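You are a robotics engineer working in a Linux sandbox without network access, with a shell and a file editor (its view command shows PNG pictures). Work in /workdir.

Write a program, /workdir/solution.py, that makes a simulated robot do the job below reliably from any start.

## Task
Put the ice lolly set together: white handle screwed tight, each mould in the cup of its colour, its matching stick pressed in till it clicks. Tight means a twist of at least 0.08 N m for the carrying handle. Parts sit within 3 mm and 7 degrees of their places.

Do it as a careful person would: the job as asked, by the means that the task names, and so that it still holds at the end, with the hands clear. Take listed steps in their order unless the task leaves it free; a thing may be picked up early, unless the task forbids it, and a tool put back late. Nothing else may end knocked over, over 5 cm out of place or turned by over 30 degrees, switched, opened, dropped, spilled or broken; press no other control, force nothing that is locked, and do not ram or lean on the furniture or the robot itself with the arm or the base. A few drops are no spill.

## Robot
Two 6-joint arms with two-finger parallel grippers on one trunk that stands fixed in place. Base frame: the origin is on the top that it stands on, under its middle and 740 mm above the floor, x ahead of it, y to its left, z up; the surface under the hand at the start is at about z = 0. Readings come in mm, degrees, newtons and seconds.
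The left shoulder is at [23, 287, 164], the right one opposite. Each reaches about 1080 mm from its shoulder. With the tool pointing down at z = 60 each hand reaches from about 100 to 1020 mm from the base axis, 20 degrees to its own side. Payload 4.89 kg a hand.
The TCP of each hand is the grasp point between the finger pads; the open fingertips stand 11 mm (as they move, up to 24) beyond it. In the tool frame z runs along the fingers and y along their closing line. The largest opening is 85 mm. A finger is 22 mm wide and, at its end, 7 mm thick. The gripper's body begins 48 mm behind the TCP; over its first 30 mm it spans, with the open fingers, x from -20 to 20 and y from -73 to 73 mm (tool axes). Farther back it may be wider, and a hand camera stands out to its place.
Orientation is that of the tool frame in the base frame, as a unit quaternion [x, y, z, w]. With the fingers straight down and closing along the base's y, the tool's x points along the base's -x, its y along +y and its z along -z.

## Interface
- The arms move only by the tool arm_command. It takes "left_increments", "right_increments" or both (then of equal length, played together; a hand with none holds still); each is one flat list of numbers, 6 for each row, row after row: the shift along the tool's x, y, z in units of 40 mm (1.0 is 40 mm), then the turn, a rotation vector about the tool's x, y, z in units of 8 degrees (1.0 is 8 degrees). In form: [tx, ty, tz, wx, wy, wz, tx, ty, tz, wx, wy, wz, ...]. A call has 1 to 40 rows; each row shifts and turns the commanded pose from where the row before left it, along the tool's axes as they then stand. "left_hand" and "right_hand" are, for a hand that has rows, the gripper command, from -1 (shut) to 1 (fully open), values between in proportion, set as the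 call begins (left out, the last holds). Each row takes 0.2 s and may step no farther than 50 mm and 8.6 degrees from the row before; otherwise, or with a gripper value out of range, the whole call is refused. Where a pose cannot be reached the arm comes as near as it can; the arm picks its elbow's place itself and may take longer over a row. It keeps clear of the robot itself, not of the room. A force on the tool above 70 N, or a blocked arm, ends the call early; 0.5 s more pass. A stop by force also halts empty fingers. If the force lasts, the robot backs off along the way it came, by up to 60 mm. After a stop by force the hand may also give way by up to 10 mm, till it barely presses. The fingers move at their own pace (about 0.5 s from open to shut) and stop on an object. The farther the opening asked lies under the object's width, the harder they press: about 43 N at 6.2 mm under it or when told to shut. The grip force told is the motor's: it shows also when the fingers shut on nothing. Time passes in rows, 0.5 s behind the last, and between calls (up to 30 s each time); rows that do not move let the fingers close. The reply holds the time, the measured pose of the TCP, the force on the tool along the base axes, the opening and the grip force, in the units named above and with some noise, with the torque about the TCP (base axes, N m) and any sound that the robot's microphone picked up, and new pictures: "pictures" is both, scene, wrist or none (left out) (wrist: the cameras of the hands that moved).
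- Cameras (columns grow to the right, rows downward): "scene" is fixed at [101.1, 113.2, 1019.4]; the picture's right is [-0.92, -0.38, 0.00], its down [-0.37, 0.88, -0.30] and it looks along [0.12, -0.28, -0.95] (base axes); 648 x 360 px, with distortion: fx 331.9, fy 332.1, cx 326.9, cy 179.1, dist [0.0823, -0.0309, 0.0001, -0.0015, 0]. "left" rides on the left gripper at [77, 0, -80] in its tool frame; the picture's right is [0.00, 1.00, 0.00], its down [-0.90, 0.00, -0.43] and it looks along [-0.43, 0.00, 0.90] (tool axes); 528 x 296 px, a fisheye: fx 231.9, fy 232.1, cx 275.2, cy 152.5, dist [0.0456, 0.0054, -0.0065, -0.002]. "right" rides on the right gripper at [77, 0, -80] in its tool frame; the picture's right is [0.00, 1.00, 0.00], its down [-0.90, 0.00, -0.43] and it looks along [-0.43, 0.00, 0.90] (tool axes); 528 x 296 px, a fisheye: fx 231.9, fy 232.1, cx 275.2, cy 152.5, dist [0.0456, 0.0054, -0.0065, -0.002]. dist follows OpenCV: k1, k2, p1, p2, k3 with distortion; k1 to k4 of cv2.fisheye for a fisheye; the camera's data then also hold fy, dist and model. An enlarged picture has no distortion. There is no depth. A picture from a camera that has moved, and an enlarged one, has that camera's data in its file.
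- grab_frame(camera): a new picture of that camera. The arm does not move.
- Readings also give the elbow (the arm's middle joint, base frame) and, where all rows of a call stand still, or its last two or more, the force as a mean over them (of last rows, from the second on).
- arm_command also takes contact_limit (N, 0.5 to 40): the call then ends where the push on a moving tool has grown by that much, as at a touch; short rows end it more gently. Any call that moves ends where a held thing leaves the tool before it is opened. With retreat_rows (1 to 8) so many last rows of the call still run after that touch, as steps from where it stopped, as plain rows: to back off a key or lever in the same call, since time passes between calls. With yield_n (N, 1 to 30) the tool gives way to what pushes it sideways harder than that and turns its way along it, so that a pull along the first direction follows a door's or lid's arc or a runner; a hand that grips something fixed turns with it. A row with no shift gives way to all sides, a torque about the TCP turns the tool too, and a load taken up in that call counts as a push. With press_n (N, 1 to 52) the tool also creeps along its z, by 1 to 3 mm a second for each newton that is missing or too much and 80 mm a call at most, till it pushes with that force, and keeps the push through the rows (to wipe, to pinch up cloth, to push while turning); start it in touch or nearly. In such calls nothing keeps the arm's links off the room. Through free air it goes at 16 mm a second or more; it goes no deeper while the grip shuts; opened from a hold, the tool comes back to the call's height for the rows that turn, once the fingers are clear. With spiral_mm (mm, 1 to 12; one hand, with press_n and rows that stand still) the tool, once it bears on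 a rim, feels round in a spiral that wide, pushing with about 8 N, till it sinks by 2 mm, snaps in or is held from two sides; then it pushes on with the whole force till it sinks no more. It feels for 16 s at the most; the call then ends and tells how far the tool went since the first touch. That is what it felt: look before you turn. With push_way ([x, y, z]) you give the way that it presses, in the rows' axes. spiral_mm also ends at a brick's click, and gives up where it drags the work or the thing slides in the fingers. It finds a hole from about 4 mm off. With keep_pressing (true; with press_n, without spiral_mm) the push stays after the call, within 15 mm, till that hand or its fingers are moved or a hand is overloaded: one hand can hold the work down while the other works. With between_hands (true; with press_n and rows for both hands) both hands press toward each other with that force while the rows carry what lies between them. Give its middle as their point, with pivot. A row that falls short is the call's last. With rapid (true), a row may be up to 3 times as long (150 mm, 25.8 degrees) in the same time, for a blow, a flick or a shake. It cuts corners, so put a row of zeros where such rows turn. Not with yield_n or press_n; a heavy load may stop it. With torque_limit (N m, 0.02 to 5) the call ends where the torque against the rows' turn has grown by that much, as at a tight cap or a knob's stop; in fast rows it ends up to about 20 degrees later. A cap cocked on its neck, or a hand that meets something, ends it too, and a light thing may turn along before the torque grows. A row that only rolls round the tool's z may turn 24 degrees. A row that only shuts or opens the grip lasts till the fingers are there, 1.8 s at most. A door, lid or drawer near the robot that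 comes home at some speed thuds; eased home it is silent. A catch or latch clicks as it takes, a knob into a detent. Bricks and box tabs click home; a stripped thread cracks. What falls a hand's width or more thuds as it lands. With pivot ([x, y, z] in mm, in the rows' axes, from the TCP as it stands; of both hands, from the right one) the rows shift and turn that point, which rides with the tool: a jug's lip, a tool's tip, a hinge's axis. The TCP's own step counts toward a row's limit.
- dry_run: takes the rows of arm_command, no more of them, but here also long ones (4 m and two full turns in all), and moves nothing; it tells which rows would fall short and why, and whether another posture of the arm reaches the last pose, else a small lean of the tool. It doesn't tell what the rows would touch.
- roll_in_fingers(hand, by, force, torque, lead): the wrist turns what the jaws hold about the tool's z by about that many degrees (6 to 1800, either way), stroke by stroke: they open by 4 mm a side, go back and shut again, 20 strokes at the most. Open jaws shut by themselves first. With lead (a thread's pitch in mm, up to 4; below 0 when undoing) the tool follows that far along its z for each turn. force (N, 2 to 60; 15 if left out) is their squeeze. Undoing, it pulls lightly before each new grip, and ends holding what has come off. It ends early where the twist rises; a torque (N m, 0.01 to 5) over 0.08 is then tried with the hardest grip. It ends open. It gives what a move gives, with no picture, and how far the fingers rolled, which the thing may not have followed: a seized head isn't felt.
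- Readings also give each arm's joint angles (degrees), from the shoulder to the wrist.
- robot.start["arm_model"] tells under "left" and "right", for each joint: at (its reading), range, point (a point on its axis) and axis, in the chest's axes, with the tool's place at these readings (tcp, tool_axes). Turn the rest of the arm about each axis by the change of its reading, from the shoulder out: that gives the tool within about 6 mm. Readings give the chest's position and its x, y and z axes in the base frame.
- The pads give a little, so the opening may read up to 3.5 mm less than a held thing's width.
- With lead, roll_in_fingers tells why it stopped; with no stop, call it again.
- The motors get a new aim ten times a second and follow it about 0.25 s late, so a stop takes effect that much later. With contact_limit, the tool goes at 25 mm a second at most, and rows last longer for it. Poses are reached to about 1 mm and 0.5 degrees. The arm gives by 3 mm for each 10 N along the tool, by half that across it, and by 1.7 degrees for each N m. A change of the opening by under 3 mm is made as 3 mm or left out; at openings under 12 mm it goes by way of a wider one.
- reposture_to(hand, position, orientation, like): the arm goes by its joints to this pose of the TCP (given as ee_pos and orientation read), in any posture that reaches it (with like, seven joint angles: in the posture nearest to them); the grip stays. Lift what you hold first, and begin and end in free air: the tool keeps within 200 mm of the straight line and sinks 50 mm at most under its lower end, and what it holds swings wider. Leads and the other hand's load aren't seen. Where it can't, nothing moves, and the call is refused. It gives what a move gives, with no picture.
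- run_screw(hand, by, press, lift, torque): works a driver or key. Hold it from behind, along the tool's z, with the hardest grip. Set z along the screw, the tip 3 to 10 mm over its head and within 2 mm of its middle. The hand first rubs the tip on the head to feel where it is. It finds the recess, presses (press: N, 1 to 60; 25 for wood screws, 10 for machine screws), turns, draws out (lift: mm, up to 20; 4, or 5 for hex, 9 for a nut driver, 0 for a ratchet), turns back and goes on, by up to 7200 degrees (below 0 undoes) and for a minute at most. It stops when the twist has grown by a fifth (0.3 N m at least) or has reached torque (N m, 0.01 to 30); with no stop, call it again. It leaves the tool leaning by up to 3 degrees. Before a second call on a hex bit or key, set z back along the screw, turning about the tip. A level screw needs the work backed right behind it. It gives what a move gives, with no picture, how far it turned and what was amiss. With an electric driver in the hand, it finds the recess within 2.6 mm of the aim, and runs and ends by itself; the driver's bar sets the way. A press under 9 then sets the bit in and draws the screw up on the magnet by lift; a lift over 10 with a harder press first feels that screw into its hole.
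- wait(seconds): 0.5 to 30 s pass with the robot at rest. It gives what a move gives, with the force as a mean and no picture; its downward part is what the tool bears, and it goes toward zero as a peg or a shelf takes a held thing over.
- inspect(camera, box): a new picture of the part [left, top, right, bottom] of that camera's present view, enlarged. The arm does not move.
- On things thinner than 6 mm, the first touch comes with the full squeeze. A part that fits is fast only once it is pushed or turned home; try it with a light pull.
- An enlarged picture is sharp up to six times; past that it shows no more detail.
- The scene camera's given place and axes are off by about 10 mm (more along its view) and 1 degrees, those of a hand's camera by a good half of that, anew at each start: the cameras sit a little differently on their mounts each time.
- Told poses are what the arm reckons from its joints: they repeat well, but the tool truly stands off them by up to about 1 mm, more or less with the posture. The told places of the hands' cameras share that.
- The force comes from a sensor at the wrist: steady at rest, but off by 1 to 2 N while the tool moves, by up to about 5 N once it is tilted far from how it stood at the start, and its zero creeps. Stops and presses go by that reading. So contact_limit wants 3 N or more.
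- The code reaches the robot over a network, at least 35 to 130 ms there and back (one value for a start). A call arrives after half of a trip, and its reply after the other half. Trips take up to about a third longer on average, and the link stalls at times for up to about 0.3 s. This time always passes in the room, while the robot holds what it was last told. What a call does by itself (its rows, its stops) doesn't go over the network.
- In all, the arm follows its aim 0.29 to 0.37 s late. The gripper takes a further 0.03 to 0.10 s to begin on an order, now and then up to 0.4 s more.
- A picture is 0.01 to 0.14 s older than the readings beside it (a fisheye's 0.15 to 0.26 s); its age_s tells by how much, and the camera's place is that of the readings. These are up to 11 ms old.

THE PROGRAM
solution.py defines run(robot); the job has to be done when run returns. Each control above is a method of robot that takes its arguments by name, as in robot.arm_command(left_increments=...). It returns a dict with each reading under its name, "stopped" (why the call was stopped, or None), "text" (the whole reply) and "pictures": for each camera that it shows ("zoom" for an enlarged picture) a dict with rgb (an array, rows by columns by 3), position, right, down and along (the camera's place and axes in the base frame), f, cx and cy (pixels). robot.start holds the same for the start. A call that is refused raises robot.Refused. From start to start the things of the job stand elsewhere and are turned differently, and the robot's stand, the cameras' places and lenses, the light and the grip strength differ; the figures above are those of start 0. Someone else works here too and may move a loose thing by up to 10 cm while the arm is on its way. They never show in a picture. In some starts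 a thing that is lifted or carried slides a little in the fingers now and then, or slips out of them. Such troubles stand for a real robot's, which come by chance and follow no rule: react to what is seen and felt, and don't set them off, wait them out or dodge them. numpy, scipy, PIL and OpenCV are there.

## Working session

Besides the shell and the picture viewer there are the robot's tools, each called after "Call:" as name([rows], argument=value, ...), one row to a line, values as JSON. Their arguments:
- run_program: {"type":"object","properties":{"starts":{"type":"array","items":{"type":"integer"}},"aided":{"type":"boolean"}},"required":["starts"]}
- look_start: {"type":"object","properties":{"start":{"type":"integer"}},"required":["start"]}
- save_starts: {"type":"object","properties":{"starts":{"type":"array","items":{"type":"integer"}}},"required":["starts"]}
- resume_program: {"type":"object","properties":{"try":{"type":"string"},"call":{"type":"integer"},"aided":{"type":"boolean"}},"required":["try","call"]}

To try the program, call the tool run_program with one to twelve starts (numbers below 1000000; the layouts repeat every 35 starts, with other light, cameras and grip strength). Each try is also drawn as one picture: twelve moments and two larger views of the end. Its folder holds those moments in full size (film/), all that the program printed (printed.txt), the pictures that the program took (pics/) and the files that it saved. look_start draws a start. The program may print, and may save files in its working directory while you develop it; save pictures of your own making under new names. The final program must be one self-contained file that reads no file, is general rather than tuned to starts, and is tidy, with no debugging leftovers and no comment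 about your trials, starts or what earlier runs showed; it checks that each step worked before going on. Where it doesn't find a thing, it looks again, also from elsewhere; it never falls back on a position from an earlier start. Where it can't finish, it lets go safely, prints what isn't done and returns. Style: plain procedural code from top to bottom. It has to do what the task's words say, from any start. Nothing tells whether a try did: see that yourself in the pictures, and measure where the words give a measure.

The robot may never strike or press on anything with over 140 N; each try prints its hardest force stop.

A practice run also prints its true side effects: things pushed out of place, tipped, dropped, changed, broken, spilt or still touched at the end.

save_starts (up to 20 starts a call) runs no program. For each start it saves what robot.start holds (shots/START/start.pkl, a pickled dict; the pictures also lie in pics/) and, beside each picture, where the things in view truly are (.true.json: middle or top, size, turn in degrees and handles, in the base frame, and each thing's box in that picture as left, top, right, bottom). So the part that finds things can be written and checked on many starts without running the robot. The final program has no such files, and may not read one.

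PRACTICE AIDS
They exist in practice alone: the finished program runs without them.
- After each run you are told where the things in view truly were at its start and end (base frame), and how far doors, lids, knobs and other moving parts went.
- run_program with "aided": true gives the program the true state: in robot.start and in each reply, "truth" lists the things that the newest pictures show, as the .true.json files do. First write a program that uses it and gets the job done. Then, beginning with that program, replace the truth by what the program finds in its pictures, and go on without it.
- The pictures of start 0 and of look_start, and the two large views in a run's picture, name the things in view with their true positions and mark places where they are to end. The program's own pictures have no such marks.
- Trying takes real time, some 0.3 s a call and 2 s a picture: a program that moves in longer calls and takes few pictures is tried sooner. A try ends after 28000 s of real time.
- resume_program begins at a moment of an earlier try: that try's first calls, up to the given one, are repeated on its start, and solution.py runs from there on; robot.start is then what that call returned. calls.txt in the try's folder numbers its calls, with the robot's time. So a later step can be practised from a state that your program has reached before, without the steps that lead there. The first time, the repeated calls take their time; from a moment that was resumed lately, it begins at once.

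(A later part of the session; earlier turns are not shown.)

View /workdir/ends_025.png

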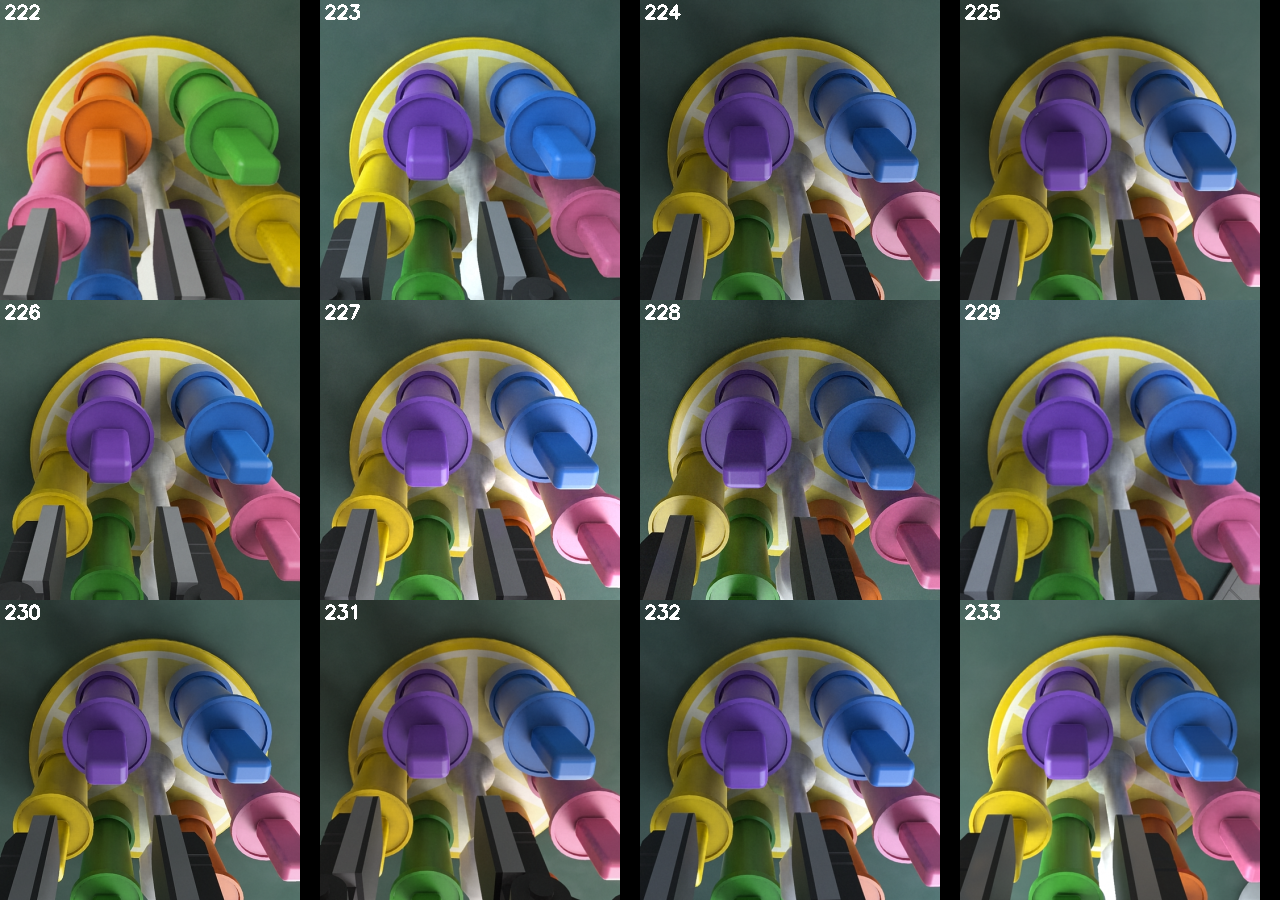

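```bash
cd /workdir && ls runs/025_start225/pics | grep png | sed -n 14,26p; sed -n 880,1128p solution.py
```

```text
035_zoom.png
037_zoom.png
046_zoom.png
059_zoom.png
068_zoom.png
077_zoom.png
090_right.png
093_right.png
095_right.png
098_right.png
101_left.png
104_left.png
106_left.png
    """Wide views of the table by both cameras; with a spread (mm), from other places than usual."""
    views = []
    for hand in sorted(HANDS, key=lambda hand: -np.linalg.norm(tool_pose(hand)[:3, 3] - PARK[hand][:3, 3])):
        aside = DICE.normal(0, [spread, spread, 0], (len(SURVEY[hand]), 3))
        views += tour(robot, hand, [(eye + off, target + 1.5 * off, heading)
                                    for (eye, target, heading), off in zip(SURVEY[hand], aside)])
    if len(views) < 2:
        raise Failed("the cameras cannot get over the table")
    return views


def look_under_holder(robot):
    """Wide views into the two open sides of the stick holder."""
    if "holder" not in things:
        return []
    middle, yaw = things["holder"][:3, 3], step_between(np.eye(4), things["holder"])[1][2]
    viewpoints = [(middle + turn(z=heading)[:3, :3] @ [-210, 0, 190], middle, heading)
                  for heading in yaw + np.array([-30, 0, 30, 150, 180, 210])]
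    return tour(robot, "left" if middle[1] > 0 else "right", viewpoints)


def first_survey(robot):
    """Finds the furniture and the stand, and tunes both cameras on the stand.  Gives the wide views."""
    views = look_round(robot, 40 * (setbacks["survey"] > 0))
    for hand in {view["hand"] for view in views}:
        cameras[hand]["mount"] = np.eye(4)
        balance_colours(hand, [view for view in views if view["hand"] == hand])
    things["stand"] = scan_for_stand(views)
    calibrate(views)
    if support(views, "stand", things["stand"]) < 0.5:
        del things["stand"]
        raise Failed("the stand is not to be seen")
    find_furniture(views)
    middle = things["stand"][:3, 3]
    near = [(middle + turn(z=heading)[:3, :3] @ [-60, 0, 250], middle, heading) for heading in (-60, 60)]
    close = [view for hand in (views[-1]["hand"], views[0]["hand"]) for view in tour(robot, hand, near, "stand")]
    calibrate(views + close)
    return views


def survey(robot):
    """Looks over the whole table, checks the parts that are in place, and finds the others."""
    if "stand" not in things:
        views = first_survey(robot)
    else:
        views = look_round(robot)
        poses = [fit(views, "stand", pose, ON_TABLE) for pose in (things["stand"], scan_for_stand(views))]
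        move_stand(max(poses, key=lambda pose: support(views, "stand", pose)))
        find_furniture(views)
    for name in sorted(done, reverse=True):
        covered = kind(name) == "mould" and name.replace("mould", "stick") in done
        if not covered and not in_place(views, name):
            done.remove(name)
            setbacks[name] += 1
    last_seen = {name: things.pop(name, None) for name in PARTS if name not in done and name not in in_hands()}
    for spread, enough in ((0, 0.55), (60, 0.48), (90, 0.42)):
        missing = [name for name in last_seen if name not in things]
        if spread and any(setbacks[name] < PATIENCE for name in missing):
            views = views[:8] + look_round(robot, spread) + look_under_holder(robot)
        for name in missing:
            pose = search(views, name, last_seen[name], enough)
            if pose is not None:
                things[name] = pose


# ---------------------------------------------------------------- choosing grasps and places

# For a part held by its top end: where the fingertips come on its axis, and the opening to take and leave it with.
TOP_GRASP = {"mould": (19, 48), "stick": (19, 30), "handle": (31, 44)}
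# For a part picked up from the side: places on its axis, the best first, with the opening to take it with.
SIDE_GRASPS = {"mould": [(-14, 50), (-26, 46), (22, 52)], "stick": [(-28, 24), (-20, 24), (-36, 24), (30, 34)],
               "handle": [(-5, 32), (-22, 32), (12, 32), (45, 46)]}
LOOK_GAP = 40   # how far short of a grasp the hand stops to look
ENTRY = {"handle": 12, "mould": 18, "stick": 51}   # how far above its seat a part begins to go in
HOVER = 22      # how far above that it is aimed
ROLLS = np.arange(0, 360, 15)


def top_grasp(name, roll, lean=0):
    """The tool's pose in the part's frame when it holds the part by the top end."""
    return shift(z=TOP_GRASP[kind(name)][0] + 11.5) @ turn(z=roll) @ turn(y=180 + lean) @ shift(z=-12)


def held_by_top(in_hand):
    return in_hand[2, 2] < -0.9 and in_hand[2, 3] > 20


def rate(hand, ways, width, load=None, ignore=()):
    """The least clearance on each of several short ways of the tool (steps, ways, 4, 4), with the other arm parked;
    very low where a step is out of reach."""
    parked = solve(OTHER[hand], [PARK[OTHER[hand]]])[0][0]
    q, gap = None, np.inf
    for goals in ways:
        q, good = solve(hand, goals, q)
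        gap = np.minimum(gap, np.where(good, clearance(hand, q, width, load, ignore, parked), -1000.0))
    return gap


def approach(goals, backs):
    """The ways that lead along the tool's axis to the goals."""
    return [goals @ shift(z=-back) for back in backs]


def rate_rolls(hand, name, in_hand):
    """For each turn of a held part about its axis: the tool's pose at the part's place, and the clearance there."""
    goals = np.array([place(name) @ turn(z=roll) @ inv(in_hand) for roll in ROLLS])
    ways = [shift(z=rise) @ goals for rise in (0, 25, 50, ENTRY[kind(name)] + HOVER)]
    return goals, rate(hand, ways, TOP_GRASP[kind(name)][1], ignore=[name])


def choose_roll(hand):
    """How to turn a held part about its axis to set it in.  Sticks go parallel, as in the leaflet, where they can."""
    name, in_hand = held[hand]
    goals, gap = rate_rolls(hand, name, in_hand)
    if gap.max() < 1.5:
        return None
    outward = goals[:, :2, 0] @ (place(name) - things["stand"])[:2, 3] / CUP_CIRCLE
    score = np.minimum(gap, 10) + 3 * outward + 12 * (ROLLS % 180 == 0) * (kind(name) == "stick")
    score += np.minimum(rate(hand, [shift(z=100) @ goals], 85), 60) / 20
    if kind(name) == "handle":
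        score -= np.maximum(arms[hand]["roll sense"] * solve(hand, goals)[0][:, 5] - 40, 0) / 10
    return ROLLS[np.where(gap < 1.5, -np.inf, score).argmax()]


def near_place(name):
    """Whether a loose part stands in its place already, though perhaps not pressed home."""
    off = things[name][:3, 3] - place(name)[:3, 3]
    return np.hypot(*off[:2]) < 5 and off[2] < 9 and things[name][2, 2] > 0.98


def list_grasps(name):
    """Ways to pick up a part: the tool's pose in the part's frame, the opening, and how awkward it is."""
    pose = things[name]
    axis = pose[:3, 2]
    grasps = []
    if axis[2] > 0.4:
        rolls = range(0, 360, 90 if kind(name) == "stick" else 20)
        leans = (0,) if kind(name) == "handle" else (0, -10, 10, -20, 20)
        grasps += [(top_grasp(name, roll, lean), TOP_GRASP[kind(name)][1], abs(lean) / 2)
                   for roll in rolls for lean in leans]
    if near_place(name):
        return grasps
    for lean, spacing in ((0, 360), (14, 45), (28, 24), (40, 24), (52, 24)):
        for heading in np.degrees(np.arctan2(axis[1], axis[0])) + np.arange(0, 360, spacing):
            way = (turn(z=heading) @ turn(y=lean))[:3, :3] @ -UP
            for rank, (spot, opening) in enumerate(SIDE_GRASPS[kind(name)]):
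                grasp = inv(pose) @ frame(pose[:3, 3] + spot * axis, way, axis + 1e-3 * pose[:3, 0]) @ shift(z=-15)
                hard_to_pass_on = spot > 15 or not 80 < angle(way, -axis) < 160
                cost = 10 + rank + lean / 7 + 14 * abs(way @ np.cross(axis, UP)) + 30 * hard_to_pass_on
                grasps += [(grasp @ turn(z=flip + skew), opening + abs(skew) / 4, cost + abs(skew) / 2)
                           for flip in (0, 180) for skew in (0, -20, 20)]
    return grasps


def rate_grasps(hand, name, listed):
    """Those of the listed grasps for which that hand has room, each with its merit, which is 18 at the most."""
    grasps, openings, costs = map(np.array, zip(*listed))
    clear = rate(hand, [things[name] @ grasps], openings) > 0
    if not clear.any():
        return []
    grasps, openings, costs, goals = grasps[clear], openings[clear], costs[clear], things[name] @ grasps[clear]
    gaps = rate(hand, approach(goals, (100, LOOK_GAP, 20, 0)), openings, ignore=[name])
    room = np.minimum(rate(hand, approach(goals, [100]), openings), 40)
    lifted = rate(hand, [shift(z=rise) @ goals for rise in (0, 25, 50, 80)], 15, ignore=[name])
    merits = np.min([3 * gaps - 12, gaps, 0 * gaps + 14], axis=0) + room / 10 + np.clip(2 * lifted, -60, 0) - costs
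    return list(zip(merits[gaps > 1], grasps[gaps > 1], openings[gaps > 1]))


def way_out(hand, tool, name, in_hand):
    """The tool's poses on the first stretch with a part that it has gripped.  One that stands is drawn out along its
    axis; one that lies is lifted, but first dragged along the table if it lies under or against something."""
    axis = (tool @ in_hand)[:3, 2]
    if held_by_top(in_hand) or axis[2] > 0.8:
        return line(tool, shift(*axis * (60 if kind(name) == "stick" else 25)) @ tool, 25)
    drags = np.vstack([[0, 0]] + [length * RING[::4] for length in (20, 45, 80)])
    steps = [(share, 6) for share in (0.2, 0.4, 0.6, 0.8, 1)] + [(1, rise) for rise in (20, 35, 50, 70)]
    ways = np.array([[shift(*share * drag, rise) @ tool for drag in drags] for share, rise in steps])
    gaps = rate(hand, ways, 15, (name, in_hand), ignore=[name])
    best = np.argmax(np.minimum(gaps, 4) - np.linalg.norm(drags, axis=1) / 25)
    return list(ways[:, best] if best else ways[[6, 8], 0])


def can_fetch(robot, hand, name, grasp):
    """Whether the arm can get to a grasp, and take the part away from there."""
    park(robot, OTHER[hand])
    goal = things[name] @ grasp
    way = find_way(hand, goal @ shift(z=-100))
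    onward = approach(goal, (100, 70, 40, 20, 0)) + way_out(hand, goal, name, inv(grasp))
    return bool(way) and in_reach(robot, hand, way[::len(way) // 25 + 1] + onward)


def choose_grasp(robot, name):
    """The hand, the tool's pose in the part's frame, and the opening with which to pick up a part.  The more often it
    has gone wrong, the more the choice is varied."""
    listed, options, refused = sorted(list_grasps(name), key=lambda grasp: grasp[2]), [], 0
    cramped = {hand: 10 - np.clip(rate_rolls(hand, name, inv(top_grasp(name, 0)))[1].max(), -20, 10) for hand in HANDS}
    while listed:
        batch, listed = listed[:100], listed[100:]
        for hand in HANDS:
            far_side = 2 * (SIDE[hand] * (things[name][1, 3] - 60) < 0)
            for merit, grasp, opening in rate_grasps(hand, name, batch):
                setter = hand if held_by_top(inv(grasp)) else OTHER[hand]
                change = DICE.uniform(0, 3 * max(setbacks[name] - 1, 0))
                options.append((merit - far_side - cramped[setter] + change, hand, grasp, opening))
        options.sort(key=lambda option: option[0])
        while options and refused < 30 and (not listed or options[-1][0] > 14 - listed[0][2]):
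            _, hand, grasp, opening = options.pop()
            if can_fetch(robot, hand, name, grasp):
                return hand, grasp, opening
            refused += 1
    raise Failed(f"no way to take hold of the {name}")


def choose_meeting(giver):
    """Where to pass a part on: its pose, and the taker's tool pose in the part's frame; None if it can't be done."""
    name, in_hand = held[giver]
    taker, tool, opening = OTHER[giver], inv(in_hand), TOP_GRASP[kind(name)][1]
    square = frame([0, 0, 0], UP, -tool[:3, 2] + 1e-3 * tool[:3, 0])
    slant = angle(tool[:3, 2], -UP) / 2
    spots = np.array([(x, y, z, heading, lean) for x in (260, 340, 420) for y in range(-320, 321, 80)
                      for z in (130, 190, 260) for heading in (-25, 0, 25) for lean in (-10, 5)])
    poses = np.array([shift(x, y, z) @ turn(z=90 * SIDE[taker] + heading) @ turn(y=slant + lean)
                      for x, y, z, heading, lean in spots]) @ turn(z=180) @ inv(square)
    gaps = rate(giver, approach(poses @ tool, (0, 70)), 30, held[giver])
    spots, poses, gaps = spots[gaps > 15], poses[gaps > 15], gaps[gaps > 15]
    if len(spots) == 0:
        return None
    mine, radii, link = robot_spheres(giver, solve(giver, poses @ tool)[0], now[giver + "_width"] + 20)
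    below = poses[:, :3, 3] * [1, 1, 0] + 30 * UP
    open_table = np.min([distance_to(other, pose, below) for other, pose in things.items()], axis=0)
    options = []
    for roll in (90, -90):
        grasp = square @ top_grasp(name, roll)
        ways = approach(poses @ grasp, (100, 0))
        gap = np.minimum(gaps, rate(taker, ways, opening))
        for goals in ways:
            theirs, their_radii, their_link = robot_spheres(taker, solve(taker, goals)[0], opening)
            my_arm, their_arm = link < 6, their_link < 6
            gap = np.min([gap, gap_between(mine, radii, theirs, their_radii) + 14,
                          gap_between(mine[:, my_arm], radii[my_arm], theirs, their_radii) - 10,
                          gap_between(mine, radii, theirs[:, their_arm], their_radii[their_arm]) - 10], axis=0)
        scores = np.minimum(gap, 35) + np.minimum(open_table, 70) / 3 - spots[:, 2] / 10 - np.abs(spots[:, 3]) / 25
        options += [(score, pose, grasp) for score, pose, room in zip(scores, poses, gap) if room > 15]
    return max(options, key=lambda option: option[0])[1:] if options else None


# ---------------------------------------------------------------- holding parts

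# How far a held part may be off, along and about the tool's axes: as it was gripped, and once it has slid.
```

```bash
cd /workdir && python - <<'E'
import cv2,numpy as np
fs=['runs/025_start225/pics/%03d_zoom.png'%i for i in (46,59,68,77)]+['runs/025_start223/pics/%03d_zoom.png'%i for i in (37,48)]
ts=[]
for f in fs:
    im=cv2.imread(f);h,w=im.shape[:2];s=min(420/w,380/h);im=cv2.resize(im,(int(w*s),int(h*s)),interpolation=cv2.INTER_AREA)
    t=np.zeros((380,420,3),np.uint8);t[:im.shape[0],:im.shape[1]]=im;cv2.putText(t,f[14:17]+' '+f[-12:-9],(4,18),0,0.6,(0,0,255),2);ts.append(t)
cv2.imwrite('tmp_a.png',np.vstack([np.hstack(ts[:3]),np.hstack(ts[3:])]))
E
grep -n "padded" -B12 -A14 solution.py | sed -n 1,70p
```

```text
292-
293-
294-def gaps_to_all(hand, q, width, load=None, ignore=(), other_q=None):
295-    """The gaps, for each posture (n, 6), to the table (the first column is that of the fingers and the load), to each
296-    thing and to the robot, with the other arm where it is or at other_q.  Gaps to the walls count threefold, and
297-    those to the robot are less the margin that it keeps to itself, or a wider one for the load."""
298-    centres, radii, link = robot_spheres(hand, q, width, load)
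299-    points, sizes = centres[:, link >= 2], radii[link >= 2]
300-    heights, tips = centres[..., 2] - radii, (link == 7) | (radii < 7)
301-    gaps = [heights[:, tips].min(axis=1), heights[:, ~tips & (link >= 2)].min(axis=1)]
302-    gaps += [(distance_to(name, pose, points) - sizes).min(axis=1) * (3 if name == "walls" else 1)
303-             for name, pose in things.items() if name not in ignore]
304:    padded = radii + np.where(link == 7, 30, 14)
305:    gaps += [gap_between(centres[:, outer], padded[outer], centres[:, inner], radii[inner])
306-             for outer, inner in ((link >= 5, link <= 2), (link >= 6, link == 3))]
307-    other = OTHER[hand]
308-    other_q = joints(other) if other_q is None else other_q
309-    theirs, their_radii, _ = robot_spheres(other, other_q[None], now[other + "_width"], held.get(other))
310-    return np.column_stack(gaps + [gap_between(points, sizes, theirs[0], their_radii) - 10])
311-
312-
313-def clearance(hand, q, width, load=None, ignore=(), other_q=None):
314-    """The least gap for each posture; the fingers and the load may come close to the table."""
315-    gaps = gaps_to_all(hand, q, width, load, ignore, other_q)
316-    return np.minimum(6 * gaps[:, 0], gaps[:, 1:].min(axis=1))
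317-
318-
319-# ---------------------------------------------------------------- moving
```

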